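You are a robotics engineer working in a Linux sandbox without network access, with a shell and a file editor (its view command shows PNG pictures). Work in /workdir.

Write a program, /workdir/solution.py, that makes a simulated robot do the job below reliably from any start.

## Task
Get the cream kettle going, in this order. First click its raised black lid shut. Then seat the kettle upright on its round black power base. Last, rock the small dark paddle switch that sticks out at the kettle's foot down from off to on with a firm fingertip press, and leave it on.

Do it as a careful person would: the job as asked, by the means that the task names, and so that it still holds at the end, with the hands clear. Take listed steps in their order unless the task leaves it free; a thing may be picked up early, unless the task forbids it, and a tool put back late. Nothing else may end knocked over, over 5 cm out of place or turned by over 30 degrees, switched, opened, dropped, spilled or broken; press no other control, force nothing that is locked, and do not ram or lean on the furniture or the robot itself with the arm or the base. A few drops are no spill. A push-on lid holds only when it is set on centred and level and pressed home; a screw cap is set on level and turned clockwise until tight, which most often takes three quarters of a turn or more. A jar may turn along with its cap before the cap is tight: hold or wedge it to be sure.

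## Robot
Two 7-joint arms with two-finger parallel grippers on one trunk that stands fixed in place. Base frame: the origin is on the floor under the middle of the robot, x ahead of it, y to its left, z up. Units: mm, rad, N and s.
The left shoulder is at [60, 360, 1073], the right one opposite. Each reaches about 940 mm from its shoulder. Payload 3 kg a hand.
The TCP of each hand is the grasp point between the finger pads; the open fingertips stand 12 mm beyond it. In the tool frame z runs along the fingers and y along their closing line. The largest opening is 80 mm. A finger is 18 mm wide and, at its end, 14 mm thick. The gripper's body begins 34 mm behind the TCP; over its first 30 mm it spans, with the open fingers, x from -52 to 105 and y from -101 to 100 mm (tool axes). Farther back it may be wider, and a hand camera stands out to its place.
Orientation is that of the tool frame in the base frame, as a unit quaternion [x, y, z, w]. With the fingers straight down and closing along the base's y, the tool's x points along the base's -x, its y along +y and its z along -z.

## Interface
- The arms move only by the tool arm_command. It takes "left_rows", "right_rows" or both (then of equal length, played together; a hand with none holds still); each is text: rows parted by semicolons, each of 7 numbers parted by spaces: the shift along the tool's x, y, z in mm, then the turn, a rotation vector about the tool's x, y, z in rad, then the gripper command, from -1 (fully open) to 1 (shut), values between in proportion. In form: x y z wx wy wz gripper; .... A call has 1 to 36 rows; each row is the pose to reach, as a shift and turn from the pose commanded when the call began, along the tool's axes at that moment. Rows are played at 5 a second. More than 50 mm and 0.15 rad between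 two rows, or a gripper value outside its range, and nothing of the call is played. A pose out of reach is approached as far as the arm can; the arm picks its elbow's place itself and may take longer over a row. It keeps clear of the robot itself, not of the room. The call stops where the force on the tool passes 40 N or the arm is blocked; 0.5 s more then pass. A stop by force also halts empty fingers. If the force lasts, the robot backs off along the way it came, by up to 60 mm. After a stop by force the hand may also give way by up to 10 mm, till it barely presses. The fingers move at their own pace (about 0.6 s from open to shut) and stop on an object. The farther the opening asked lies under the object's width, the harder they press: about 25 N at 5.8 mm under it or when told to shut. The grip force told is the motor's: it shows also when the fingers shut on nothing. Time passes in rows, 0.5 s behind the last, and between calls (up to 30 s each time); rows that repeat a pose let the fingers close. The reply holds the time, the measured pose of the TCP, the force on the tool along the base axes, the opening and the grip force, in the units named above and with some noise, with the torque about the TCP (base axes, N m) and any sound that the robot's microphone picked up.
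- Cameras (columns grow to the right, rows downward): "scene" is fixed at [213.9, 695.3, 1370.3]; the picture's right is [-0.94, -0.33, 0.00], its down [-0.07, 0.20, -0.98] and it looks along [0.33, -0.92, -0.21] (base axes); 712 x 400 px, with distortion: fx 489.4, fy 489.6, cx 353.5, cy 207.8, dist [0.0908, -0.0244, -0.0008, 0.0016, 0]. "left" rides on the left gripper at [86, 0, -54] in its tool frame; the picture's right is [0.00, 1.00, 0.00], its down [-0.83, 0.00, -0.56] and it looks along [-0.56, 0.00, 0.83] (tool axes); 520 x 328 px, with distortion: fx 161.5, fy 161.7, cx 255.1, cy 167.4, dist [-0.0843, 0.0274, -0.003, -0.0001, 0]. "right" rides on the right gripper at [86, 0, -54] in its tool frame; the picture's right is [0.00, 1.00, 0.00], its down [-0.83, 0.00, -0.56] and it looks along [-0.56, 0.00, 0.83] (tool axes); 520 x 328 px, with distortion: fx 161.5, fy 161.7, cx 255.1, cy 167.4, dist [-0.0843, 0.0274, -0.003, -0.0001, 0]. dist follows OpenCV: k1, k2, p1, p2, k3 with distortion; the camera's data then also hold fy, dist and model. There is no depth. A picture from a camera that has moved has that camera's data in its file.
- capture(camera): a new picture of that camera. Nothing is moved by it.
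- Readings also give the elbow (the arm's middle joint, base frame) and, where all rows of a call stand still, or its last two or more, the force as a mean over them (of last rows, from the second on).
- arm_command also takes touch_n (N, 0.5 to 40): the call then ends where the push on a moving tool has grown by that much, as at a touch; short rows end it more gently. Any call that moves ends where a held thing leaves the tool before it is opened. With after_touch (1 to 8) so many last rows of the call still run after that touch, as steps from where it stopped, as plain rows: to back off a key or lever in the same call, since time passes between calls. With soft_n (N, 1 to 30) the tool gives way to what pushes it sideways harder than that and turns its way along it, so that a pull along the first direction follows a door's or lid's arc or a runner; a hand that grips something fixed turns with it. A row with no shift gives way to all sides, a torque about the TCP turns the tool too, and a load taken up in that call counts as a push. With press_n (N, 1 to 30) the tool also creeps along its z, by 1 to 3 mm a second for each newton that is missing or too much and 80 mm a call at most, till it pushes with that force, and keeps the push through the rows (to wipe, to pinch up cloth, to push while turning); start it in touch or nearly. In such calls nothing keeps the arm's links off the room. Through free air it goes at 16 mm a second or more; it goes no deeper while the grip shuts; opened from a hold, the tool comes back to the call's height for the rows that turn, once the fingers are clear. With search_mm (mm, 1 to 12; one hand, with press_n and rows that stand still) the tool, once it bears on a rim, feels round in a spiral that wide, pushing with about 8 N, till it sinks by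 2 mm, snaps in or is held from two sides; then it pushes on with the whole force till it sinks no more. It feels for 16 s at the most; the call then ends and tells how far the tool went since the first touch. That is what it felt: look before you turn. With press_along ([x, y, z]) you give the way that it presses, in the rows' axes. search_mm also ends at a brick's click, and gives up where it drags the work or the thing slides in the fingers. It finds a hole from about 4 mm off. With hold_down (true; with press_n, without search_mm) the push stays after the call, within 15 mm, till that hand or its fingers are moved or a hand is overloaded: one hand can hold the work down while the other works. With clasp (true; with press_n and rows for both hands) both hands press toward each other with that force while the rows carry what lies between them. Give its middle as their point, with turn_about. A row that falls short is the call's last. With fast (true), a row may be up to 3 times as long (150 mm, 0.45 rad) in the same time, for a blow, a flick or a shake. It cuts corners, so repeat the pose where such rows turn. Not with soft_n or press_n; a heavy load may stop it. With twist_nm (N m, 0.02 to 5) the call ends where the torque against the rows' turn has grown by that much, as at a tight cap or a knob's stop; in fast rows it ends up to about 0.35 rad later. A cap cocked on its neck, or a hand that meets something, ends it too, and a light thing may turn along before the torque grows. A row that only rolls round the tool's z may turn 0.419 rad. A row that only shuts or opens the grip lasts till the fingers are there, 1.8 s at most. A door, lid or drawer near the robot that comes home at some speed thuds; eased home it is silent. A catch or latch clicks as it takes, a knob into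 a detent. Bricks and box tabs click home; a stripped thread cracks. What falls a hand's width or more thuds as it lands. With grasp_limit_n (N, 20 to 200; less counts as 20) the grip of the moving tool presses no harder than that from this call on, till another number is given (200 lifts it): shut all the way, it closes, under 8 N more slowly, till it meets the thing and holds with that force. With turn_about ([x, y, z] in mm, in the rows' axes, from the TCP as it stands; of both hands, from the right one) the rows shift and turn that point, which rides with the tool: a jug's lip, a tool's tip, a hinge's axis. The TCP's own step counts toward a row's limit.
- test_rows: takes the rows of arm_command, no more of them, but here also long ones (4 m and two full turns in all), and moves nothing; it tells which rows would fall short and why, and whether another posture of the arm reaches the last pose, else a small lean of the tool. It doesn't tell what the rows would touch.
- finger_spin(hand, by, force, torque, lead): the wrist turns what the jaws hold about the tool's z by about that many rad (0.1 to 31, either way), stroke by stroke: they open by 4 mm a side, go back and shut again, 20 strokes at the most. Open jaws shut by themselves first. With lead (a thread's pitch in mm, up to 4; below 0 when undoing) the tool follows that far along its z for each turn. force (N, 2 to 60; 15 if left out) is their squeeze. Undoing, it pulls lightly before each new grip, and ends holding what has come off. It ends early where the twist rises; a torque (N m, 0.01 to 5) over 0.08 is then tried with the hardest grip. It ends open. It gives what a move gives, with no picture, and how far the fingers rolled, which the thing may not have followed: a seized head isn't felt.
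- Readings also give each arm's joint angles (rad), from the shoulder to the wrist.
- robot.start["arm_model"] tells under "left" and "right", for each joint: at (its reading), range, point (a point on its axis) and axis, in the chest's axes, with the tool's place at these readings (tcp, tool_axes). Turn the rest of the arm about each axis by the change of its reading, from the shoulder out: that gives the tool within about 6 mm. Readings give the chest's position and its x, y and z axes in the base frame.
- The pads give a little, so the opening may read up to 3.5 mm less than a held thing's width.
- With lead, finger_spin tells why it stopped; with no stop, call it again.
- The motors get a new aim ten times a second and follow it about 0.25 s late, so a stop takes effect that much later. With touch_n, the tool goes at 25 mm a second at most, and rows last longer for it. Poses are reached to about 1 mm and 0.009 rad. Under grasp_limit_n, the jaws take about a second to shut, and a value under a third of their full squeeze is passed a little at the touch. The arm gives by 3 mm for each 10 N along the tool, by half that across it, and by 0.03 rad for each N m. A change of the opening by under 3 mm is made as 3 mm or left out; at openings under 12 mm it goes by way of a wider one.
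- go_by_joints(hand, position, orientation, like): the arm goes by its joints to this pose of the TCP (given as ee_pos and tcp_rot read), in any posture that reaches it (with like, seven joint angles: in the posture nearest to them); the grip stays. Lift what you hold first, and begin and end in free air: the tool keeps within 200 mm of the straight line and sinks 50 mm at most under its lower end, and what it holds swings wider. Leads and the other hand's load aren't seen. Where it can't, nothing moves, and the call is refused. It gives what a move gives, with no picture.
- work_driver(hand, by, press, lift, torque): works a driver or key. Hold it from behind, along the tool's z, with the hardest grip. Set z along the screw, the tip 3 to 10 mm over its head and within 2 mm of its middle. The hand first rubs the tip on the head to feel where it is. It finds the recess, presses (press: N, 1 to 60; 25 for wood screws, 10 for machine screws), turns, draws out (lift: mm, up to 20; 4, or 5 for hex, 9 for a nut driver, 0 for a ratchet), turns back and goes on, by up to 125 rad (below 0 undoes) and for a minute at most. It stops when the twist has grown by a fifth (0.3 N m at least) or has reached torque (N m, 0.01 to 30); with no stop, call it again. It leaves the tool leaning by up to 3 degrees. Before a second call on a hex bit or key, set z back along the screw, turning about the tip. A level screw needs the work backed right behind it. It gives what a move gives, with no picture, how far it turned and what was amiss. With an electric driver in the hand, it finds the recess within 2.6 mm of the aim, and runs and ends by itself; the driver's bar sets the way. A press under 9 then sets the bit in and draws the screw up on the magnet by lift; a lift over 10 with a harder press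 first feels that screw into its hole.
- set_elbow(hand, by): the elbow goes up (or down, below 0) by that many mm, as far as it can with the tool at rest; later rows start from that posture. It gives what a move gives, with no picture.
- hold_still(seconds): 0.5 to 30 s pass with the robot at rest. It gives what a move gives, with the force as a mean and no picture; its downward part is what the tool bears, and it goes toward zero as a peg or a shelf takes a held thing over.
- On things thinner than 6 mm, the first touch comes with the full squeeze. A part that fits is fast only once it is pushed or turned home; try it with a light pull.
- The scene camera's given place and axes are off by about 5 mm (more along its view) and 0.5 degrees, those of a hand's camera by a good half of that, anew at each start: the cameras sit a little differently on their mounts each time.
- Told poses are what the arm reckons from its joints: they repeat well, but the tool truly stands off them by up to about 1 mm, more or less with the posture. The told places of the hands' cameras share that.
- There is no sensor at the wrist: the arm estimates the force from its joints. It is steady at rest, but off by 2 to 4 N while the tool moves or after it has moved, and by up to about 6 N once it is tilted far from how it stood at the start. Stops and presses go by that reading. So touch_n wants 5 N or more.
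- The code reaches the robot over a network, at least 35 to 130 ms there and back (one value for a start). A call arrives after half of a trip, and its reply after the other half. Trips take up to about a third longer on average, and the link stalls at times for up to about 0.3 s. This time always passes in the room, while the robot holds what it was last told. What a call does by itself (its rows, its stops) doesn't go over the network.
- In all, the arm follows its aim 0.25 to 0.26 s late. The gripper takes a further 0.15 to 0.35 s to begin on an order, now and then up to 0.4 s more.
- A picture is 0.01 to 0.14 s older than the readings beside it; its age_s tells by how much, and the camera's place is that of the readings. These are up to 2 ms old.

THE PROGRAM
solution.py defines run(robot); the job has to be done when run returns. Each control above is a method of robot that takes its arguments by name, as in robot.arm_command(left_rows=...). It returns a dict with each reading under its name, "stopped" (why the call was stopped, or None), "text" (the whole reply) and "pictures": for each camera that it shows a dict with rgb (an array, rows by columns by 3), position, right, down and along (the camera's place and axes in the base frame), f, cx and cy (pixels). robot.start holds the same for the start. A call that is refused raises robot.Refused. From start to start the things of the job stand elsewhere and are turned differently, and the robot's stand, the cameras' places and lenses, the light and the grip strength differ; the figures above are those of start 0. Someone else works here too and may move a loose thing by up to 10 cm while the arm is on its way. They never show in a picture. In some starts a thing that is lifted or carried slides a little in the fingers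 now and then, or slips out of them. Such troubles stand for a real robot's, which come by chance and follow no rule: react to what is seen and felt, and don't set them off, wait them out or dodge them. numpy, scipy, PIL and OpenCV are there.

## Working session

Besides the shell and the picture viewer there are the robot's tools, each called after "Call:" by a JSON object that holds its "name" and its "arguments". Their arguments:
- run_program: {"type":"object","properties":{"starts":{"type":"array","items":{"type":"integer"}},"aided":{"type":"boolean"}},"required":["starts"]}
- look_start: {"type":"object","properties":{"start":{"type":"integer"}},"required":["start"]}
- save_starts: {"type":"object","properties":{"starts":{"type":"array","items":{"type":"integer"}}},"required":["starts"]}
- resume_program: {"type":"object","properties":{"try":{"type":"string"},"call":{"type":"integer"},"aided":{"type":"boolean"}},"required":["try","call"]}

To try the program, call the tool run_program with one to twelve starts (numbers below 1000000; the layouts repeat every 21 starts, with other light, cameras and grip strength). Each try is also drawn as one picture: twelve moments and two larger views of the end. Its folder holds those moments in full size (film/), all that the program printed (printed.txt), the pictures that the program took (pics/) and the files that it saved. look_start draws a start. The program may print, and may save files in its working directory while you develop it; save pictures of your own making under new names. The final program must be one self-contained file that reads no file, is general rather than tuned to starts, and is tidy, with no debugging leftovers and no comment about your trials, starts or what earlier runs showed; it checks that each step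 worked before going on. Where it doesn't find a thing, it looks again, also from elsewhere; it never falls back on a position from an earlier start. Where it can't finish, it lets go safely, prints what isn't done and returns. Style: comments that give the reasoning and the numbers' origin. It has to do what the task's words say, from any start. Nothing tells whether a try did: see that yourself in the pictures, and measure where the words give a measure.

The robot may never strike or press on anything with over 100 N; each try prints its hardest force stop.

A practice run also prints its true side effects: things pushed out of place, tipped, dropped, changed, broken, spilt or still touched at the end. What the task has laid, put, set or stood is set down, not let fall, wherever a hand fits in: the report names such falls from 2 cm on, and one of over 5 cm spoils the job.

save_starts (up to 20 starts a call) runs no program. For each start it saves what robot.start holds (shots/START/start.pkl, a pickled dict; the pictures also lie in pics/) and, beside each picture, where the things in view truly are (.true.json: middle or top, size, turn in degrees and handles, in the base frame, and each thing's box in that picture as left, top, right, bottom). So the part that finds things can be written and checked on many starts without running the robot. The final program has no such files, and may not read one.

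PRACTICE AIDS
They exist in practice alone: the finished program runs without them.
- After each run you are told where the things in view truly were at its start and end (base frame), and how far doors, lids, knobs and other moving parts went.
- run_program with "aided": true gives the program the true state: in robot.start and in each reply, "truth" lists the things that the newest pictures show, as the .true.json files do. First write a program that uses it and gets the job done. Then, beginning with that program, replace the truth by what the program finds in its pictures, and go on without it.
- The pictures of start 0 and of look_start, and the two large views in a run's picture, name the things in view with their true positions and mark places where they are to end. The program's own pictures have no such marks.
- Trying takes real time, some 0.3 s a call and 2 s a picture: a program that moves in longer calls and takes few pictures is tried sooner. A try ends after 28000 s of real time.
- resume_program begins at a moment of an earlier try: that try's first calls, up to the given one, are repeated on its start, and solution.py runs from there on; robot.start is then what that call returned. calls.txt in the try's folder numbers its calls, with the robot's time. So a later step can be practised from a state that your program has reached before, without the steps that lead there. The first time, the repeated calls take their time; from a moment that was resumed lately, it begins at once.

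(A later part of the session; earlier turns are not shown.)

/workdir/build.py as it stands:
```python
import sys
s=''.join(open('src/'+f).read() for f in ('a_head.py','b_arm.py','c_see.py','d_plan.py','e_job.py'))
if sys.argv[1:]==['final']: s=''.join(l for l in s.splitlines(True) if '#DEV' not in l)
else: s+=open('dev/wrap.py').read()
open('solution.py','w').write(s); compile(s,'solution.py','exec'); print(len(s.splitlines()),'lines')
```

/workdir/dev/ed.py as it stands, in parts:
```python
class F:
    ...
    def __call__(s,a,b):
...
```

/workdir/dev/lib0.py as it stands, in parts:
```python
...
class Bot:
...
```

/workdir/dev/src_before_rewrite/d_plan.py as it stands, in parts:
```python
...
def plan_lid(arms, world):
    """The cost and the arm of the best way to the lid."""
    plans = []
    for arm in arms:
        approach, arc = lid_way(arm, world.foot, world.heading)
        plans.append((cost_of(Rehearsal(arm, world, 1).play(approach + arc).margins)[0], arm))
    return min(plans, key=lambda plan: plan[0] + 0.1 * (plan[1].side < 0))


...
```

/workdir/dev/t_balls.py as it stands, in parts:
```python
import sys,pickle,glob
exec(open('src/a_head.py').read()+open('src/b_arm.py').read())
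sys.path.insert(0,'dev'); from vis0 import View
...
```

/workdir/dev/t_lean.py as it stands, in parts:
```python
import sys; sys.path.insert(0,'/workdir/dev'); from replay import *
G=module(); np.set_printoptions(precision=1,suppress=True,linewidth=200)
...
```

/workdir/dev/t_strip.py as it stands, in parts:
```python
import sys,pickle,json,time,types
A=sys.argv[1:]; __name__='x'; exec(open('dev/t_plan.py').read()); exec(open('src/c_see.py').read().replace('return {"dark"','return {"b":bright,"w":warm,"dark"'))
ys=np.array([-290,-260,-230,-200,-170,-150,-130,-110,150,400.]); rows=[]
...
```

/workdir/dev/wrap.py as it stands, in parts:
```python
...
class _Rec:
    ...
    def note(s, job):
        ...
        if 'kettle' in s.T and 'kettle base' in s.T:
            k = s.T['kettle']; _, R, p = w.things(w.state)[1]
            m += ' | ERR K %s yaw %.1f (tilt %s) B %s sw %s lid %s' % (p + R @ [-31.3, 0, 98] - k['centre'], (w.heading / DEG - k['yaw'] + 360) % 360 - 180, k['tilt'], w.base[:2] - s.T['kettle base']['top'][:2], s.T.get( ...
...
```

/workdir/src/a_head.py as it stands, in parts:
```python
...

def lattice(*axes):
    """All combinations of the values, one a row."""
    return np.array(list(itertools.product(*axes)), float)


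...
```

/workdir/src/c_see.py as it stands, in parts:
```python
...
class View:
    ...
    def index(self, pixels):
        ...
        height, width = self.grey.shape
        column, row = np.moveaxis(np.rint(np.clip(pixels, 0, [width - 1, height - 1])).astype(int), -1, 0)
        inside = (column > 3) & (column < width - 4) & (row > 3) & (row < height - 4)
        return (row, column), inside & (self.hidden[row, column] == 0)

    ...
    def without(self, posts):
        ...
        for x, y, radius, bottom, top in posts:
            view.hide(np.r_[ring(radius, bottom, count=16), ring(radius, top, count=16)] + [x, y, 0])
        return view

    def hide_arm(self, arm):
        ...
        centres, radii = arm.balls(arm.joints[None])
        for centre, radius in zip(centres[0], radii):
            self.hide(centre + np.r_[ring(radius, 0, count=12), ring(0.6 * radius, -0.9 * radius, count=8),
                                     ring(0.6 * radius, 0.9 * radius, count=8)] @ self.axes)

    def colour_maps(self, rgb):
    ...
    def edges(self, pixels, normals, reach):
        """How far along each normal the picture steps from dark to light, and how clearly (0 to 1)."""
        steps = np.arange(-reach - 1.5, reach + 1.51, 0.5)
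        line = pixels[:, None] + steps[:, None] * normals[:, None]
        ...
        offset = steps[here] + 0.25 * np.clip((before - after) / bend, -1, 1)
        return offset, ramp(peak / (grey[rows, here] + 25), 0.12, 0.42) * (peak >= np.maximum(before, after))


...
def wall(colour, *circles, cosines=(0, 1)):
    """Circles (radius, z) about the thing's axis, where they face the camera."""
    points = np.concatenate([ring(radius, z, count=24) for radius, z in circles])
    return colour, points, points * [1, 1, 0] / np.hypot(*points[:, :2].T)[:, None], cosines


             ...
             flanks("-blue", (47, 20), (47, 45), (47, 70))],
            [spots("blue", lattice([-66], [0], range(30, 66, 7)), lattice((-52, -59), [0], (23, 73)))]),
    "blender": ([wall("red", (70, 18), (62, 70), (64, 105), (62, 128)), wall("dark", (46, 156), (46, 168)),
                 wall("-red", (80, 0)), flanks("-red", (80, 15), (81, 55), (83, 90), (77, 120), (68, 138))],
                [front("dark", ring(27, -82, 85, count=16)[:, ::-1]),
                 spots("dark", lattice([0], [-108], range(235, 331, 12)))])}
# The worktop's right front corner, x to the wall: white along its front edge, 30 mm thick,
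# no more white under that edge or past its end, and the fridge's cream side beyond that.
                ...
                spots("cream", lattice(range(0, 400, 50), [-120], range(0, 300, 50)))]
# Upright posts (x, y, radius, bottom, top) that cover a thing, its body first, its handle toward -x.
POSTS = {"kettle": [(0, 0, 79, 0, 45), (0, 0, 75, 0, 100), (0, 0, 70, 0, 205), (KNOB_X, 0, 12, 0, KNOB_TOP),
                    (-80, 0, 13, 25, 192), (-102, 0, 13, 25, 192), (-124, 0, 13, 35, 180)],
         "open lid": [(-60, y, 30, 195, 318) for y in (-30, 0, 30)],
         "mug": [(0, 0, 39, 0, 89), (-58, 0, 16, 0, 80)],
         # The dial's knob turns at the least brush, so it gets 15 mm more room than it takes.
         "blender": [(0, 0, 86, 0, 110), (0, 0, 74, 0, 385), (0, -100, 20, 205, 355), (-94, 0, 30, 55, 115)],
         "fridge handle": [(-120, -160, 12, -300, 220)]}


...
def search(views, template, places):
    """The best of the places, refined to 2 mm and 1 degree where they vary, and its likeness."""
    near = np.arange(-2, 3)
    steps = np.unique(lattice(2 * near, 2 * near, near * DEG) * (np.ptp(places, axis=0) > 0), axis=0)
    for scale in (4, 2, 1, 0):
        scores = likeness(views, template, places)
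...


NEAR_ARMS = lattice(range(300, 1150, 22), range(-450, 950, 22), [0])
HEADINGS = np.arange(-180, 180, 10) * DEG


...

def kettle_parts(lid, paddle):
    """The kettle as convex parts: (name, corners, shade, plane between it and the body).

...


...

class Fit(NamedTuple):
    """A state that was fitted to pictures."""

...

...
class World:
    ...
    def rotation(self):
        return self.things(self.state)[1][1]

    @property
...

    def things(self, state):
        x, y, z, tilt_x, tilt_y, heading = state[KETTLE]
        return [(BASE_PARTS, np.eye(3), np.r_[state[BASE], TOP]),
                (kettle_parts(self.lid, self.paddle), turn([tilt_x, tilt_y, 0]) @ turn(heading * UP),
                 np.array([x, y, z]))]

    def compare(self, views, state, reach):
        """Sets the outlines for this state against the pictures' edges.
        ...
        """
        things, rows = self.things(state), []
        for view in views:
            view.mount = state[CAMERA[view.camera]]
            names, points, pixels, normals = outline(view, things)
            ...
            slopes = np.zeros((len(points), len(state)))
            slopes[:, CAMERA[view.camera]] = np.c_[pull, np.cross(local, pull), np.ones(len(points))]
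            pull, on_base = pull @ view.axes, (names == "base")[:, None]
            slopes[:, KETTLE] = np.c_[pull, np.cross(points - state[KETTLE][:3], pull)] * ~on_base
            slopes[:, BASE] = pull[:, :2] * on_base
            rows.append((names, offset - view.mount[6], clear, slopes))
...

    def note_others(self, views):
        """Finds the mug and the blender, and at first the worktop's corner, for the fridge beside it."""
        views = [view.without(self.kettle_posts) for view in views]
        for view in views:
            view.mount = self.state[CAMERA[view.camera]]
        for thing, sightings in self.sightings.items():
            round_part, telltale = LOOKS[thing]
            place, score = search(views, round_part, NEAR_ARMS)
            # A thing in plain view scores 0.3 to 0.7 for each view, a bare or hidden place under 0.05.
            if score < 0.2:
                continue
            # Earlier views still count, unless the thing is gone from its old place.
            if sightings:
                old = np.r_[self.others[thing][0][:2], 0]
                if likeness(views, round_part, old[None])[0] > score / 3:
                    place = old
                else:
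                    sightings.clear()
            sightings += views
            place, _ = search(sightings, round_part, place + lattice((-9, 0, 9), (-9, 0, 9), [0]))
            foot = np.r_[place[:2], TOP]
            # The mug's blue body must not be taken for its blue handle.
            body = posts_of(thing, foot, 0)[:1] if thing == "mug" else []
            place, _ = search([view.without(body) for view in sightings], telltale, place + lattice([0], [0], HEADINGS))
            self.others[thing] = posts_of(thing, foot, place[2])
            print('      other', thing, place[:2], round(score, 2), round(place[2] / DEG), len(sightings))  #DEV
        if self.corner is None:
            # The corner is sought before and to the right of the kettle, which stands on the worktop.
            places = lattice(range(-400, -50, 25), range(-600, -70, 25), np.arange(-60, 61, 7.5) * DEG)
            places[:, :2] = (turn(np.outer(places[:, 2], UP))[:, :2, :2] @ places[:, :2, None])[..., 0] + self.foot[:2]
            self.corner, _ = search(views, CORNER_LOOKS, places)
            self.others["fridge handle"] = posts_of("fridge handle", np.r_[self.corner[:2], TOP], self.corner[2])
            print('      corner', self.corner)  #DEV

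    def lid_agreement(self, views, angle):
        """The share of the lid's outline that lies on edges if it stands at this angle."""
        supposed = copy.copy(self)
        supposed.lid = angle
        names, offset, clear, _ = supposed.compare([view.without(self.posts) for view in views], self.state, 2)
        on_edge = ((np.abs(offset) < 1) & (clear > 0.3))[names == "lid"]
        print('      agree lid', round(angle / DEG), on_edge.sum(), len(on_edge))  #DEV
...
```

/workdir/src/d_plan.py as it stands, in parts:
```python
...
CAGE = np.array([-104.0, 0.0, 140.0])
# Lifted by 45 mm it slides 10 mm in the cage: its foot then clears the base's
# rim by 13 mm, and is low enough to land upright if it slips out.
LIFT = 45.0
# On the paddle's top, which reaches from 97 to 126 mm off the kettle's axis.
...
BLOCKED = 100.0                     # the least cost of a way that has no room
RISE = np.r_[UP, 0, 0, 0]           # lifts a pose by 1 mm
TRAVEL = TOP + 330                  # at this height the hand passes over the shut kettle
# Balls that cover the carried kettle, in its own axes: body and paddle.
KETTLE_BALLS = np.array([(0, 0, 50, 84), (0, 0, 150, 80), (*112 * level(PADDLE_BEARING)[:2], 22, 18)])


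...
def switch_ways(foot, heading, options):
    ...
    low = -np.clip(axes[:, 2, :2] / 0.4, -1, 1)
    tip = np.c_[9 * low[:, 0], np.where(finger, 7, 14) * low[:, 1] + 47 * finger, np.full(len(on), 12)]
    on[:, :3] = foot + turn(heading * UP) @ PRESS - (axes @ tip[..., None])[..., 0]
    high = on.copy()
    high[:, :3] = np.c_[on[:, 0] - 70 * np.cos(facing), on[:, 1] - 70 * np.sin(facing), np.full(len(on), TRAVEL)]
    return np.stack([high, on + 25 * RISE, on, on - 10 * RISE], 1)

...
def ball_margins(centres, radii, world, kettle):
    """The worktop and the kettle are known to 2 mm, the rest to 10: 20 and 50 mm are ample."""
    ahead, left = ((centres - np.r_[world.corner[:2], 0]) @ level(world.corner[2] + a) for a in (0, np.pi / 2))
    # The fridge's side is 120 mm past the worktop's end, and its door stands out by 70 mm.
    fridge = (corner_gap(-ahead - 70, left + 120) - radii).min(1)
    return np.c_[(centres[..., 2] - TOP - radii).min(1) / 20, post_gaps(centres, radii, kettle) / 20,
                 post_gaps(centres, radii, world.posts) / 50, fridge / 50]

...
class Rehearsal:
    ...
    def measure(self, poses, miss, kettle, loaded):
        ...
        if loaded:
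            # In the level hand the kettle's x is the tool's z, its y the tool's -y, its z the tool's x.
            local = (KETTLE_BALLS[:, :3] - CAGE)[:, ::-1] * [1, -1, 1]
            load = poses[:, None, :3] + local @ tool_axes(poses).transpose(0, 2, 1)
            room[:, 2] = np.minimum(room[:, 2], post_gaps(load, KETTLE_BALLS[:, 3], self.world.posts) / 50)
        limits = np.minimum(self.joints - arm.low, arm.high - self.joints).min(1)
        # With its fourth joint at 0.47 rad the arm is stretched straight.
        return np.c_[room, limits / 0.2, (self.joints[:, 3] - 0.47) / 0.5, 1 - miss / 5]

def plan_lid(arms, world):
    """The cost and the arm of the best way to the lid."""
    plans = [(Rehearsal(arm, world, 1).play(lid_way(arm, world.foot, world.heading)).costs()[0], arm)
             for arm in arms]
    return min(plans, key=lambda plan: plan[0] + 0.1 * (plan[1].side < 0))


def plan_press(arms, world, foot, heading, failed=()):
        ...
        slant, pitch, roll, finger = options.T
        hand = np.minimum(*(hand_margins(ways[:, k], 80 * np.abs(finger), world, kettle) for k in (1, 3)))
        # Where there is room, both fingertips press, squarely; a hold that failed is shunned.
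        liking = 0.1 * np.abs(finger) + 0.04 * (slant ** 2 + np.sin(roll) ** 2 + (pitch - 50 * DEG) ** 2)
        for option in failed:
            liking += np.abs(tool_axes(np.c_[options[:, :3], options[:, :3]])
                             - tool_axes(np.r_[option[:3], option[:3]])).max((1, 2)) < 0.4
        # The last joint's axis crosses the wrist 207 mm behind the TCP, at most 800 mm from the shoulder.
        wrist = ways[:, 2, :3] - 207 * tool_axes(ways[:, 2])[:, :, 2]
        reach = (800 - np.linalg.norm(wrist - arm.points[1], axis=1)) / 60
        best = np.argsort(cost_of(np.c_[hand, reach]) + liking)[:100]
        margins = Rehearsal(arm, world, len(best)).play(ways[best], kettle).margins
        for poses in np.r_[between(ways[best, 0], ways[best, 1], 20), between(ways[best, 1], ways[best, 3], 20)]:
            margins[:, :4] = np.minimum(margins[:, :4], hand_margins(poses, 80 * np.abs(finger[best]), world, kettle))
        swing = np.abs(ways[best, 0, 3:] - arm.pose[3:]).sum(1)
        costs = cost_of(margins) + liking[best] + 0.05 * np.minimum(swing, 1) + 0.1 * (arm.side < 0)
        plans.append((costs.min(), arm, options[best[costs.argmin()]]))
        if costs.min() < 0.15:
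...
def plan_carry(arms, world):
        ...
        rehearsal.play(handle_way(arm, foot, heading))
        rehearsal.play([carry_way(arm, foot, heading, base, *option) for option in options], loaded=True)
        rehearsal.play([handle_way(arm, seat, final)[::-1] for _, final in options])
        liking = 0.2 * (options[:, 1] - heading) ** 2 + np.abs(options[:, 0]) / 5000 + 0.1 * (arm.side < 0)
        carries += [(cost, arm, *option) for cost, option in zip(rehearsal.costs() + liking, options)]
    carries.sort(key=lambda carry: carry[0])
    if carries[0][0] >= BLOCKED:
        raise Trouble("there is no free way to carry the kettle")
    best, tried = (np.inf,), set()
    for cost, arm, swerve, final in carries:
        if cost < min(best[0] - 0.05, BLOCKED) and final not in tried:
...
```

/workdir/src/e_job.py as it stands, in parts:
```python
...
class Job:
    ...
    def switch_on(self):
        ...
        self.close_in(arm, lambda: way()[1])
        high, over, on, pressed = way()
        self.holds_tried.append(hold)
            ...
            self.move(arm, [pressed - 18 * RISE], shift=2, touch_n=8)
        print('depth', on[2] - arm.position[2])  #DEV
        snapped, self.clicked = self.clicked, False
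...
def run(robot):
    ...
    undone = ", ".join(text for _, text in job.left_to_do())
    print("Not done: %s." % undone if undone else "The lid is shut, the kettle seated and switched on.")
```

```bash
cd /workdir && cp -r src /tmp/src_before && python3 build.py && cp solution.py /tmp/before.py && python3 build.py final && cat > /tmp/e2.py <<'EOF'
import sys; sys.path.insert(0,'/workdir/dev')
from ed import F
f=F('src/c_see.py')
f('''        column, row = np.moveaxis(np.rint(np.clip(pixels, 0, [width - 1, height - 1])).astype(int), -1, 0)
''','''        nearest = np.rint(np.clip(pixels, 0, [width - 1, height - 1])).astype(int)
        column, row = nearest[..., 0], nearest[..., 1]
''')
f('''            view.hide(np.r_[ring(radius, bottom, count=16), ring(radius, top, count=16)] + [x, y, 0])
''','''            view.hide(rings((radius, bottom), (radius, top), count=16) + [x, y, 0])
''')
f('''        for centre, radius in zip(centres[0], radii):
            self.hide(centre + np.r_[ring(radius, 0, count=12), ring(0.6 * radius, -0.9 * radius, count=8),
                                     ring(0.6 * radius, 0.9 * radius, count=8)] @ self.axes)
''','''        ball = rings((0.6, -0.9), (1, 0), (0.6, 0.9), count=12) @ self.axes
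        for centre, radius in zip(centres[0], radii):
            self.hide(centre + radius * ball)
''')
f('''        """How far along each normal the picture steps from dark to light, and how clearly (0 to 1)."""
''','''        """Where along each normal the picture steps from dark to light, and how clearly."""
''')
f('''        return offset, ramp(peak / (grey[rows, here] + 25), 0.12, 0.42) * (peak >= np.maximum(before, after))
''','''        clearness = ramp(peak / (grey[rows, here] + 25), 0.12, 0.42)
        return offset, clearness * (peak >= np.maximum(before, after))
''')
f('''    points = np.concatenate([ring(radius, z, count=24) for radius, z in circles])
''','''    points = rings(*circles, count=24)
''')
f('''            [spots("blue", lattice([-66], [0], range(30, 66, 7)), lattice((-52, -59), [0], (23, 73)))]),
    "blender": ([wall("red", (70, 18), (62, 70), (64, 105), (62, 128)), wall("dark", (46, 156), (46, 168)),
                 wall("-red", (80, 0)), flanks("-red", (80, 15), (81, 55), (83, 90), (77, 120), (68, 138))],
''','''            [spots("blue", lattice([-66], [0], range(30, 66, 7)),
                   lattice((-52, -59), [0], (23, 73)))]),
    "blender": ([wall("red", (70, 18), (62, 70), (64, 105), (62, 128)),
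                 wall("dark", (46, 156), (46, 168)), wall("-red", (80, 0)),
                 flanks("-red", (80, 15), (81, 55), (83, 90), (77, 120), (68, 138))],
''')
f('''# Upright posts (x, y, radius, bottom, top) that cover a thing, its body first, its handle toward -x.
POSTS = {"kettle": [(0, 0, 79, 0, 45), (0, 0, 75, 0, 100), (0, 0, 70, 0, 205), (KNOB_X, 0, 12, 0, KNOB_TOP),
                    (-80, 0, 13, 25, 192), (-102, 0, 13, 25, 192), (-124, 0, 13, 35, 180)],
''','''# Upright posts (x, y, radius, bottom, top) that cover a thing, its body first.
POSTS = {"kettle": [(0, 0, 79, 0, 45), (0, 0, 75, 0, 100), (0, 0, 70, 0, 205),
                    (KNOB_X, 0, 12, 0, KNOB_TOP),
                    (-80, 0, 13, 25, 192), (-102, 0, 13, 25, 192), (-124, 0, 13, 35, 180)],
''')
f('''         "blender": [(0, 0, 86, 0, 110), (0, 0, 74, 0, 385), (0, -100, 20, 205, 355), (-94, 0, 30, 55, 115)],
''','''         "blender": [(0, 0, 86, 0, 110), (0, 0, 74, 0, 385), (0, -100, 20, 205, 355),
                     (-94, 0, 30, 55, 115)],
''')
f('''    near = np.arange(-2, 3)
    steps = np.unique(lattice(2 * near, 2 * near, near * DEG) * (np.ptp(places, axis=0) > 0), axis=0)
''','''    near, varies = np.arange(-2, 3), np.ptp(places, axis=0) > 0
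    steps = np.unique(lattice(2 * near, 2 * near, near * DEG) * varies, axis=0)
''')
f('''NEAR_ARMS = lattice(range(300, 1150, 22), range(-450, 950, 22), [0])
HEADINGS = np.arange(-180, 180, 10) * DEG
''','''NEAR_ARMS = lattice(range(300, 1150, 22), range(-450, 950, 22), [0])   # all that a hand can reach
HEADINGS = np.arange(-180, 180, 10) * DEG
''')
a=f.s.index('def kettle_parts(lid, paddle):'); b=f.s.index('class Fit(NamedTuple)')
f(f.s[a:b],'''class Part(NamedTuple):
    """A convex piece of a thing, in the thing's axes."""

    name: str
    corners: np.ndarray
    shade: int
    # A point and the normal of a plane between it and the thing's body: the part
    # hides the body if the camera is on the outer side of that plane.
    plane: tuple = (UP, 0 * UP)

    def order(self, eye):
        """-1 if it lies behind the body, 0 for the body, 1 if before it."""
        point, normal = self.plane
        return np.sign((eye - point) @ normal)


def kettle_parts(lid, paddle):
    """The kettle with its lid and its paddle at these angles."""
    parts = [Part("foot", rings((77.8, 0.5), (77.8, 15.9)), DARK, ([0, 0, 15.9], -UP)),
             Part("body", rings((78.7, 15.9), (71, 100), (62, 194)), LIGHT)]
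    cuts = [[x, 0, z] + ring(radius, 0, count=20) @ turn([0, np.arctan2(dx, dz), 0]).T
            for (x, z, radius), (dx, dz, _) in zip(HANDLE, np.gradient(HANDLE, axis=0))]
    parts += [Part("handle", np.r_[first, second], DARK, ([-62, 0, 180], [-1, 0, 0.08]))
              for first, second in zip(cuts, cuts[1:])]

    def on_wall(name, corners, shade, bearing):
        spin = turn(bearing * UP)
        return Part(name, corners @ spin.T, shade, (spin @ [76, 0, 22], spin @ [1, 0, 0.08]))

    for span, width in (((77, 97), 5.1), ((97, 126.2), 12.5)):
        plate = swung(lattice(span, (-width, width), (19.5, 23)), PADDLE_PIVOT, paddle)
        parts.append(on_wall("paddle", plate, DARK, PADDLE_BEARING))
    # Steel and the water gauge have no sure shade: they only mask what lies next to them.
    above = [0, 0, 194], UP
    gauge = np.r_[lattice([77], (-13, 13), [28]), lattice([66], (-13, 13), [150])]
    spout = np.r_[lattice([40], (-38, 38), [196]), lattice([78], (-8, 8), [198]),
                  lattice([60], (-8, 8), [170])]
    mouth = np.r_[ring(62, 195), lattice([-68], (-16, 16), (192, 203))]
    parts += [on_wall("gauge", gauge, MIXED, 64 * DEG),
              Part("spout", spout, MIXED, ([61, 0, 170], [1, 0, 1])),
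              Part("mouth", mouth, MIXED, above)]
    disc = rings((58.6, 197), (58.6, 200.6), (41, 204.3), (18, 207.2), x=-1.6)
    disc[:, 0] = np.minimum(disc[:, 0], 40.3)       # cut off straight at the spout
    stem = rings((5.4, 208), (5.4, 217), x=KNOB_X, count=12)
    knob = rings((9, 216), (11.3, 218.5), (11.3, 223), (8, KNOB_TOP), x=KNOB_X, count=20)
    return parts + [Part("lid", swung(corners, HINGE, -lid), DARK, above)
                    for corners in (disc, stem, knob)]


BASE_PARTS = [Part("base", rings((89, 0), (90, BASE_HEIGHT)), DARK)]


def silhouette(view, corners):
    """Points a pixel apart round a convex part as the view shows it; None if it doesn't."""
    corners = corners[view.local(corners)[:, 2] > 15]
    if len(corners) < 3:
        return None
    local = view.local(corners)
    flat = (100 * local[:, :2] / local[:, 2:]).astype(np.float32)
    hull = cv2.convexHull(flat, returnPoints=False)[:, 0]
    loop = corners[np.r_[hull, hull[0]]]
    sides = np.linalg.norm(np.diff(view.pixels(view.local(loop)), axis=0), axis=1)
    run = np.r_[0, np.cumsum(np.minimum(sides, 400))]
    if run[-1] < 6:
        return None
    return np.stack([np.interp(np.arange(0, run[-1]), run, axis) for axis in loop.T], 1)


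def outline(view, things):
    """Every third pixel of the things' outlines, where dark meets light in this view.

    things are (parts, rotation, place), those behind first.  Gives for each point its
    part's name, its place in the base frame, its pixel, and the normal toward the light.
    """
    # The parts are painted back to front, each with its number; 0 is the light background.
    painted, shades, rims = np.zeros(view.grey.shape, np.int32), [LIGHT], []
    for parts, rotation, place in things:
        eye = (view.eye - place) @ rotation
        for part in sorted(parts, key=lambda part: part.order(eye)):
            points = silhouette(view, part.corners @ rotation.T + place)
            if points is None:
                continue
            pixels, number = view.pixels(view.local(points)), len(shades)
            shades.append(part.shade)
            sixteenths = (16 * np.clip(pixels, -2000, 2000)).astype(np.int32)
            cv2.fillPoly(painted, [sixteenths], number, shift=4)
            outward = np.gradient(pixels, axis=0)[:, ::-1] * [1, -1]
            outward /= np.linalg.norm(outward, axis=1)[:, None] + 1e-9
            if part.shade != MIXED:
                rims.append((part, number, points[1::3], pixels[1::3], outward[1::3]))
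    shades = np.array(shades)
    found = [(np.full(0, ""), np.zeros((0, 3)), np.zeros((0, 2)), np.zeros((0, 2)))]
    for part, number, points, pixels, outward in rims:
        deep, inner, outer, far = (painted[view.index(pixels + step * outward)[0]]
                                   for step in (-1.5, -0.8, 1.5, 2.5))
        keep = view.index(pixels)[1] & (inner == number) & (outer < number)
        keep &= (shades[deep] == part.shade) & (shades[outer] == 1 - part.shade)
        keep &= shades[far] == 1 - part.shade
        to_light = outward if part.shade == DARK else -outward
        found.append((np.full(keep.sum(), part.name), points[keep], pixels[keep], to_light[keep]))
    return [np.concatenate(column) for column in zip(*found)]


''')
f('''        return self.things(self.state)[1][1]
''','''        return kettle_rotation(self.state)
''')
f('''    def things(self, state):
        x, y, z, tilt_x, tilt_y, heading = state[KETTLE]
        return [(BASE_PARTS, np.eye(3), np.r_[state[BASE], TOP]),
                (kettle_parts(self.lid, self.paddle), turn([tilt_x, tilt_y, 0]) @ turn(heading * UP),
                 np.array([x, y, z]))]

''','')
f('''        things, rows = self.things(state), []
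        for view in views:
''','''        foot, rows = state[KETTLE][:3], []
        things = [(BASE_PARTS, np.eye(3), np.r_[state[BASE], TOP]),
                  (kettle_parts(self.lid, self.paddle), kettle_rotation(state), foot)]
        for view in views:
''')
f('''            slopes[:, CAMERA[view.camera]] = np.c_[pull, np.cross(local, pull), np.ones(len(points))]
            pull, on_base = pull @ view.axes, (names == "base")[:, None]
            slopes[:, KETTLE] = np.c_[pull, np.cross(points - state[KETTLE][:3], pull)] * ~on_base
''','''            slopes[:, CAMERA[view.camera]] = np.c_[pull, np.cross(local, pull), np.ones(len(pull))]
            pull, on_base = pull @ view.axes, (names == "base")[:, None]
            slopes[:, KETTLE] = np.c_[pull, np.cross(points - foot, pull)] * ~on_base
''')
f('''class Fit(NamedTuple):
''','''def kettle_rotation(state):
    tilt_x, tilt_y, heading = state[KETTLE][3:]
    return turn([tilt_x, tilt_y, 0]) @ turn(heading * UP)


class Fit(NamedTuple):
''')
a=f.s.index('    def note_others(self, views):')
f(f.s[a:],'''    def note_others(self, views):
        """Finds what the arms must keep off: the mug, the blender and the fridge."""
        views = [view.without(self.kettle_posts) for view in views]
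        for view in views:
            view.mount = self.state[CAMERA[view.camera]]
        for thing in self.sightings:
            self.note_thing(views, thing)
        if self.corner is None:
            self.note_corner(views)

    def note_thing(self, views, thing):
        (round_part, telltale), sightings = LOOKS[thing], self.sightings[thing]
        place, score = search(views, round_part, NEAR_ARMS)
        # In plain view a thing scores 0.3 to 0.7 for each view, a bare or hidden place under 0.05.
        if score < 0.2:
            return
        # Earlier views still count, unless the thing is gone from its old place.
        if sightings:
            old = np.r_[self.others[thing][0][:2], 0]
            if likeness(views, round_part, old[None])[0] > score / 3:
                place = old
            else:
                sightings.clear()
        sightings += views
        place, _ = search(sightings, round_part, place + lattice((-9, 0, 9), (-9, 0, 9), [0]))
        foot = np.r_[place[:2], TOP]
        # The mug's blue body must not be taken for its blue handle.
        body = posts_of(thing, foot, 0)[:1] if thing == "mug" else []
        views = [view.without(body) for view in sightings]
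        place, _ = search(views, telltale, place + lattice([0], [0], HEADINGS))
        self.others[thing] = posts_of(thing, foot, place[2])
        print('      other', thing, place[:2], round(score, 2), round(place[2] / DEG), len(sightings))  #DEV

    def note_corner(self, views):
        """Seeks the worktop's corner before and to the right of the kettle, which stands on it."""
        ahead, left, heading = lattice(range(-400, -50, 25), range(-600, -70, 25),
                                       np.arange(-60, 61, 7.5) * DEG).T
        x = self.foot[0] + ahead * np.cos(heading) - left * np.sin(heading)
        y = self.foot[1] + ahead * np.sin(heading) + left * np.cos(heading)
        self.corner, _ = search(views, CORNER_LOOKS, np.c_[x, y, heading])
        x, y, heading = self.corner
        self.others["fridge handle"] = posts_of("fridge handle", np.r_[x, y, TOP], heading)
        print('      corner', self.corner)  #DEV

    def lid_agreement(self, views, angle):
        """The share of the lid's outline that lies on edges if it stands at this angle."""
        supposed = copy.copy(self)
        supposed.lid = angle
        views = [view.without(self.posts) for view in views]
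        names, offset, clear, _ = supposed.compare(views, self.state, 2)
        on_edge = ((np.abs(offset) < 1) & (clear > 0.3))[names == "lid"]
        print('      agree lid', round(angle / DEG), on_edge.sum(), len(on_edge))  #DEV
        return on_edge.sum() / (len(on_edge) + 3)

    def lamp_is_lit(self, views):
        """Whether a view shows the lamp in the paddle, which shines while the switch is on.

        Lit, it is 100 to 200 grey levels brighter than the black plate round it.
        """
        points = np.r_[ring(1, 23, LAMP, 4), ring(2.5, 23, LAMP, 8), ring(8.5, 23, LAMP, 16)]
        spin = self.rotation @ turn(PADDLE_BEARING * UP)
        points, shine = self.foot + swung(points, PADDLE_PIVOT, PADDLE_ON) @ spin.T, []
        for view in views:
            view.mount = self.state[CAMERA[view.camera]]
            at, seen = view.index(view.pixels(view.local(points)))
            lamp, plate = np.split(view.grey[at], [12])
            shine.append((lamp.max() - np.percentile(plate, 85)) * seen[:12].all())
        print('      lamp', np.round(shine))  #DEV
        return max(shine) > 60


''')
f=F('src/a_head.py')
f('''def lattice(*axes):
''','''def rings(*circles, x=0.0, count=48):
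    """Points of level circles (radius, z) about one upright axis."""
    return np.concatenate([ring(radius, z, x, count) for radius, z in circles])


def lattice(*axes):
''')
f=F('dev/wrap.py'); f("_, R, p = w.things(w.state)[1]","R, p = w.rotation, w.foot")

f=F('src/d_plan.py')
f('''KETTLE_BALLS = np.array([(0, 0, 50, 84), (0, 0, 150, 80), (*112 * level(PADDLE_BEARING)[:2], 22, 18)])
''','''KETTLE_BALLS = np.array([(0, 0, 50, 84), (0, 0, 150, 80), (*PRESS, 18)])
''')
f('''    tip = np.c_[9 * low[:, 0], np.where(finger, 7, 14) * low[:, 1] + 47 * finger, np.full(len(on), 12)]
''','''    across = np.where(finger, 7, 14) * low[:, 1] + 47 * finger
    tip = np.c_[9 * low[:, 0], across, np.full(len(on), 12)]
''')
f('''    high[:, :3] = np.c_[on[:, 0] - 70 * np.cos(facing), on[:, 1] - 70 * np.sin(facing), np.full(len(on), TRAVEL)]
''','''    high[:, :2] -= 70 * np.c_[np.cos(facing), np.sin(facing)]
    high[:, 2] = TRAVEL
''')
f('''    ahead, left = ((centres - np.r_[world.corner[:2], 0]) @ level(world.corner[2] + a) for a in (0, np.pi / 2))
''','''    x, y, heading = world.corner
    ahead, left, _ = np.moveaxis((centres - [x, y, 0]) @ turn(heading * UP), -1, 0)
''')
f('''    return np.c_[(centres[..., 2] - TOP - radii).min(1) / 20, post_gaps(centres, radii, kettle) / 20,
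''','''    worktop = (centres[..., 2] - TOP - radii).min(1)
    return np.c_[worktop / 20, post_gaps(centres, radii, kettle) / 20,
''')
f('''            # In the level hand the kettle's x is the tool's z, its y the tool's -y, its z the tool's x.
''','''            # In the level hand the kettle's x, y and z are the tool's z, -y and x.
''')
f('''            room[:, 2] = np.minimum(room[:, 2], post_gaps(load, KETTLE_BALLS[:, 3], self.world.posts) / 50)
''','''            gaps = post_gaps(load, KETTLE_BALLS[:, 3], self.world.posts)
            room[:, 2] = np.minimum(room[:, 2], gaps / 50)
''')
f('''        # With its fourth joint at 0.47 rad the arm is stretched straight.
''','''        # Ample are 0.2 rad to any joint's limit, and an elbow bent 0.5 rad from straight, which
        # it is at 0.47.  A pose that is missed by 5 mm is out of reach.
''')
f('''    plans = [(Rehearsal(arm, world, 1).play(lid_way(arm, world.foot, world.heading)).costs()[0], arm)
             for arm in arms]
    return min(plans, key=lambda plan: plan[0] + 0.1 * (plan[1].side < 0))
''','''    plans = []
    for arm in arms:
        cost, = Rehearsal(arm, world, 1).play(lid_way(arm, world.foot, world.heading)).costs()
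        plans.append((cost + HANDICAP[arm.hand], arm))
    return min(plans, key=lambda plan: plan[0])
''')
f('''RISE = np.r_''','''HANDICAP = {"left": 0, "right": 0.1}    # a tie goes to the hand on the switch's side
RISE = np.r_''')
f('''        hand = np.minimum(*(hand_margins(ways[:, k], 80 * np.abs(finger), world, kettle) for k in (1, 3)))
''','''        opening = 80 * np.abs(finger)
        hand = np.minimum(*(hand_margins(ways[:, k], opening, world, kettle) for k in (1, 3)))
''')
f('''        liking = 0.1 * np.abs(finger) + 0.04 * (slant ** 2 + np.sin(roll) ** 2 + (pitch - 50 * DEG) ** 2)
        for option in failed:
            liking += np.abs(tool_axes(np.c_[options[:, :3], options[:, :3]])
                             - tool_axes(np.r_[option[:3], option[:3]])).max((1, 2)) < 0.4
        # The last joint's axis crosses the wrist 207 mm behind the TCP, at most 800 mm from the shoulder.
''','''        awkward = 0.04 * (slant ** 2 + np.sin(roll) ** 2 + (pitch - 50 * DEG) ** 2)
        awkward += 0.1 * np.abs(finger)
        for hold in failed:
            axes = tool_axes(switch_ways(foot, heading, hold[None])[0, 2])
            awkward += np.abs(tool_axes(ways[:, 2]) - axes).max((1, 2)) < 0.4
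        # The wrist is 207 mm behind the TCP, and at most 800 mm from the shoulder.
''')
f('''+ liking)[:100]
        margins = Rehearsal(arm, world, len(best)).play(ways[best], kettle).margins
        for poses in np.r_[between(ways[best, 0], ways[best, 1], 20), between(ways[best, 1], ways[best, 3], 20)]:
            margins[:, :4] = np.minimum(margins[:, :4], hand_margins(poses, 80 * np.abs(finger[best]), world, kettle))
        swing = np.abs(ways[best, 0, 3:] - arm.pose[3:]).sum(1)
        costs = cost_of(margins) + liking[best] + 0.05 * np.minimum(swing, 1) + 0.1 * (arm.side < 0)
''','''+ awkward)[:100]
        margins = Rehearsal(arm, world, len(best)).play(ways[best], kettle).margins
        high, over, _, pressed = ways[best].transpose(1, 0, 2)
        for poses in np.r_[between(high, over, 20), between(over, pressed, 20)]:
            hand = hand_margins(poses, opening[best], world, kettle)
            margins[:, :4] = np.minimum(margins[:, :4], hand)
        # A hold that the hand already has is kept, unless another is clearly better.
        swing = np.minimum(np.abs(high[:, 3:] - arm.pose[3:]).sum(1), 1)
        costs = cost_of(margins) + awkward[best] + 0.05 * swing + HANDICAP[arm.hand]
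''')
f('''        rehearsal.play([carry_way(arm, foot, heading, base, *option) for option in options], loaded=True)
''','''        rehearsal.play([carry_way(arm, foot, heading, base, *option) for option in options],
                       loaded=True)
''')
f('''        liking = 0.2 * (options[:, 1] - heading) ** 2 + np.abs(options[:, 0]) / 5000 + 0.1 * (arm.side < 0)
        carries += [(cost, arm, *option) for cost, option in zip(rehearsal.costs() + liking, options)]
''','''        detour = 0.2 * (options[:, 1] - heading) ** 2 + np.abs(options[:, 0]) / 5000
        costs = rehearsal.costs() + detour + HANDICAP[arm.hand]
        carries += [(cost, arm, *option) for cost, option in zip(costs, options)]
''')
f('''    best, tried = (np.inf,), set()
''','''    # The press is dear to plan, so it is only for carries that can still come out best.
    best, tried = (np.inf,), set()
''')
f('''# Lifted by 45 mm it slides 10 mm in the cage: its foot then clears the base's
# rim by 13 mm, and is low enough to land upright if it slips out.
''','''# Of a lift by 45 mm, 10 go into the cage's slack and the arm's bending: the foot then clears
# the base's rim by 13 mm, and the kettle is low enough to stay upright if it slips out.
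''')
f=F('src/e_job.py')
f('''    print("Not done: %s." % undone if undone else "The lid is shut, the kettle seated and switched on.")
''','''    print("Not done: %s." % undone if undone else "The kettle is shut, seated and switched on.")
''')
f("high, over, on, pressed = way()","high, over, _, pressed = way()")
f("print('depth', on[2] - arm.position[2])","print('depth', pressed[2] + 10 - arm.position[2])")
EOF
python3 /tmp/e2.py && python3 build.py && cp solution.py /tmp/after.py && python3 build.py final && awk 'length>100{print length": "$0}' solution.py; tail -c 200 src/c_see.py | cat -A | tail -4; head -3 src/d_plan.py
cat > /tmp/reg.py <<'EOF'
import sys; sys.path.insert(0,'/workdir/dev'); from replay import *
G=module(sys.argv[1])
try: G['run'](Fake(load(sys.argv[2])))
except Done: print('log ended')
EOF
export OMP_NUM_THREADS=1; for r in 013_start2 015_start4; do (python3 /tmp/reg.py /tmp/before.py runs/$r > /tmp/b_$r.txt 2>&1 &  python3 /tmp/reg.py /tmp/after.py runs/$r > /tmp/a_$r.txt 2>&1; wait); diff /tmp/b_$r.txt /tmp/a_$r.txt | grep -c '^<'; grep -h "plan\|seated\|lamp\|The \|Trouble\|Error\|cpu" /tmp/b_$r.txt /tmp/a_$r.txt; done
```

```text
1347 lines
1306 lines
1421 lines
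1380 lines
        print('      lamp', np.round(shine))  #DEV$
        return max(shine) > 60$
$
$
# ---------------------------------------------------------------- planning

ROW_SHIFT, ROW_TURN = 40.0, 0.13    # a little under the 50 mm and 0.15 rad that a row may have
7
carry plan 0.08795534551212571 left 0.0 14.937077834795893
Trouble: the kettle can't be seen.
Trouble: the left hand was stopped on its way.
KeyError: 'right'
cpu 28.14592946
carry plan 0.08795534551212571 left 0.0 14.937077834795893
Trouble: the kettle can't be seen.
Trouble: the left hand was stopped on its way.
KeyError: 'right'
cpu 28.505326737999997
3
carry plan 0.24385289323839346 left -50.0 22.395728163035848
seated? [0.5 0.2 3.4] 2.4898642416322287
The kettle is centred but stands 3 mm high, as on the base's cord.
press plan 0.17166721985393477 left [ 0.  57.5 15. ] 0.0
press plan 0.15917798072537173 left [ 0.  57.5 15. ] 0.0
      lamp [197.  -0. 184.  -0. 204.]
The lid is shut, the kettle seated and switched on.
cpu 43.220698563
carry plan 0.24385289323839346 left -50.0 22.395728163035848
seated? [0.5 0.2 3.4] 2.4898642416322287
The kettle is centred but stands 3 mm high, as on the base's cord.
press plan 0.17166721985393477 left [ 0.  57.5 15. ] 0.0
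press plan 0.15917798072537173 left [ 0.  57.5 15. ] 0.0
      lamp [197.  -0. 184.  -0. 204.]
The kettle is shut, seated and switched on.
cpu 48.413672577
```

```bash
cd /workdir && cat > /tmp/e3.py <<'EOF'
import sys; sys.path.insert(0,'/workdir/dev')
from ed import F
f=F('src/c_see.py')
f('''        White is the worktop: the bright and least yellow of what lies in the arms' reach.
''','''        White is the worktop: the bright and least yellow of what lies in the arms' reach.
        Against that white, each ramp spans the gap between a thing's colour and its nearest rival.
''')
f('''    def hide_arm(self, arm):
''','''    def hide_arm(self, arm):
        """Masks the fingers, as boxes 2 mm too large, and what else of the arm is in view."""
''')
f=F('src/e_job.py')
f('''            off = np.linalg.norm(goal[:3] - arm.pose[:3]) + 100 * abs(goal[3] - arm.pose[3])
            if off > 25:
''','''            # A turn counts at the handle, 100 mm out.  The cameras err by far less than 25 mm, so
            # more than that means the kettle was moved; the arm itself is good to about 1 mm.
            off = np.linalg.norm(goal[:3] - arm.pose[:3]) + 100 * abs(goal[3] - arm.pose[3])
            if off > 25:
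''')
f('''        if np.linalg.norm((world.base - world.foot)[:2]) > 3:
''','''        if np.linalg.norm((world.base - world.foot)[:2]) > PLAY - 1:
''')
f('''        rises = goal[2] - arm.pose[2] > 10
''','''        # The lift is slow, so that nothing swings; the rows at rest give a steady force reading.
        rises = goal[2] - arm.pose[2] > 10
''')
f('''    for attempts_left in reversed(range(9)):
''','''    # Each of the three steps may go wrong twice and more; the last round only gets the hand clear.
    for attempts_left in reversed(range(9)):
''')
EOF
python3 /tmp/e3.py && python3 build.py final && awk 'length>100{print length": "$0}' solution.py; python3 - <<'EOF'
import ast,re,collections
s=open('/workdir/solution.py').read(); t=ast.parse(s)
names=collections.Counter(re.findall(r'[A-Za-z_]\w*',s))
for n in ast.walk(t):
    if isinstance(n,(ast.FunctionDef,ast.ClassDef)) and names[n.name]<2: print('unused def',n.name)
    if isinstance(n,ast.Name) and isinstance(n.ctx,ast.Store) and names[n.id]<2: print('unused',n.id)
    if isinstance(n,ast.Attribute) and isinstance(n.ctx,ast.Store) and names[n.attr]<2: print('unused attr',n.attr)
    if isinstance(n,ast.FunctionDef):
        st={x.id for x in ast.walk(n) if isinstance(x,ast.Name) and isinstance(x.ctx,ast.Store)}|{a.arg for a in n.args.args}
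        ld={x.id for x in ast.walk(n) if isinstance(x,ast.Name) and isinstance(x.ctx,ast.Load)}
        if st-ld-{'_'}: print(n.name,st-ld-{'_'})
print([l for l in s.splitlines() if re.search(r'\b(start|trial|run|DEV|debug)s?\b',l) and ('#' in l or '"""' in l)])
EOF
python3 dev/t_find.py 3 6 12 18 27 33 2>&1 | tail -6
```

```text
1386 lines
likeness {'score'}
seat_kettle {'cost'}
["        # The forearm runs along its own joint's axis, bows out and meets the wrist from one side.", '        # Near steps that start from black count most: shadows and glints start from grey.']
 3 K (  -1    2) B [-1.17  2.14] c (-101 -177)   2 mug (  18  272)   70 blender ( 220  472)   -3 5.0s
 6 K (  -1    1) B [-3.04 -0.1 ] c (-104 -171)   0 mug (  21  267)   73 blender ( 213  468)    1 5.1s
12 K (  -1    1) B [-1.23 -0.3 ] c (-111 -176)   1 mug (  18  266)   79 blender ( 222  466)   -5 4.8s
18 K (   2   -1) B [ 1.78 -0.68] c (-106 -174)   0 mug (  24  268)   69 blender ( 224  472)    1 4.4s
27 K (   2    1) B [0.19 1.71] c ( -99 -175)   0 mug (  27  267)   76 blender ( 222  471)    3 4.8s
33 K (  -2    1) B [-2.16  1.69] c (-110 -182)   0 mug (  22  266)   78 blender ( 218  472)   -2 5.1s
```

```bash
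cd /workdir && python3 - <<'EOF'
import sys; sys.path.insert(0,'/workdir/dev')
from ed import F
f=F('src/e_job.py')
f("        cost, arm, swerve, final = plan_carry(self.arms, world)\n        print('carry plan', cost, arm.hand","        _, arm, swerve, final = plan_carry(self.arms, world)\n        print('carry plan', _, arm.hand")
f("    # Each of the three steps may go wrong twice and more; the last round only gets the hand clear.\n","    # Eight rounds let each step go wrong twice; a ninth only gets the hand clear.\n")
EOF
python3 build.py final; md5sum solution.py; cp solution.py /workdir/dev/final_v1.py
```

```text
1386 lines
75ab47ce8f3855aa226de25167e32aa2  solution.py
```

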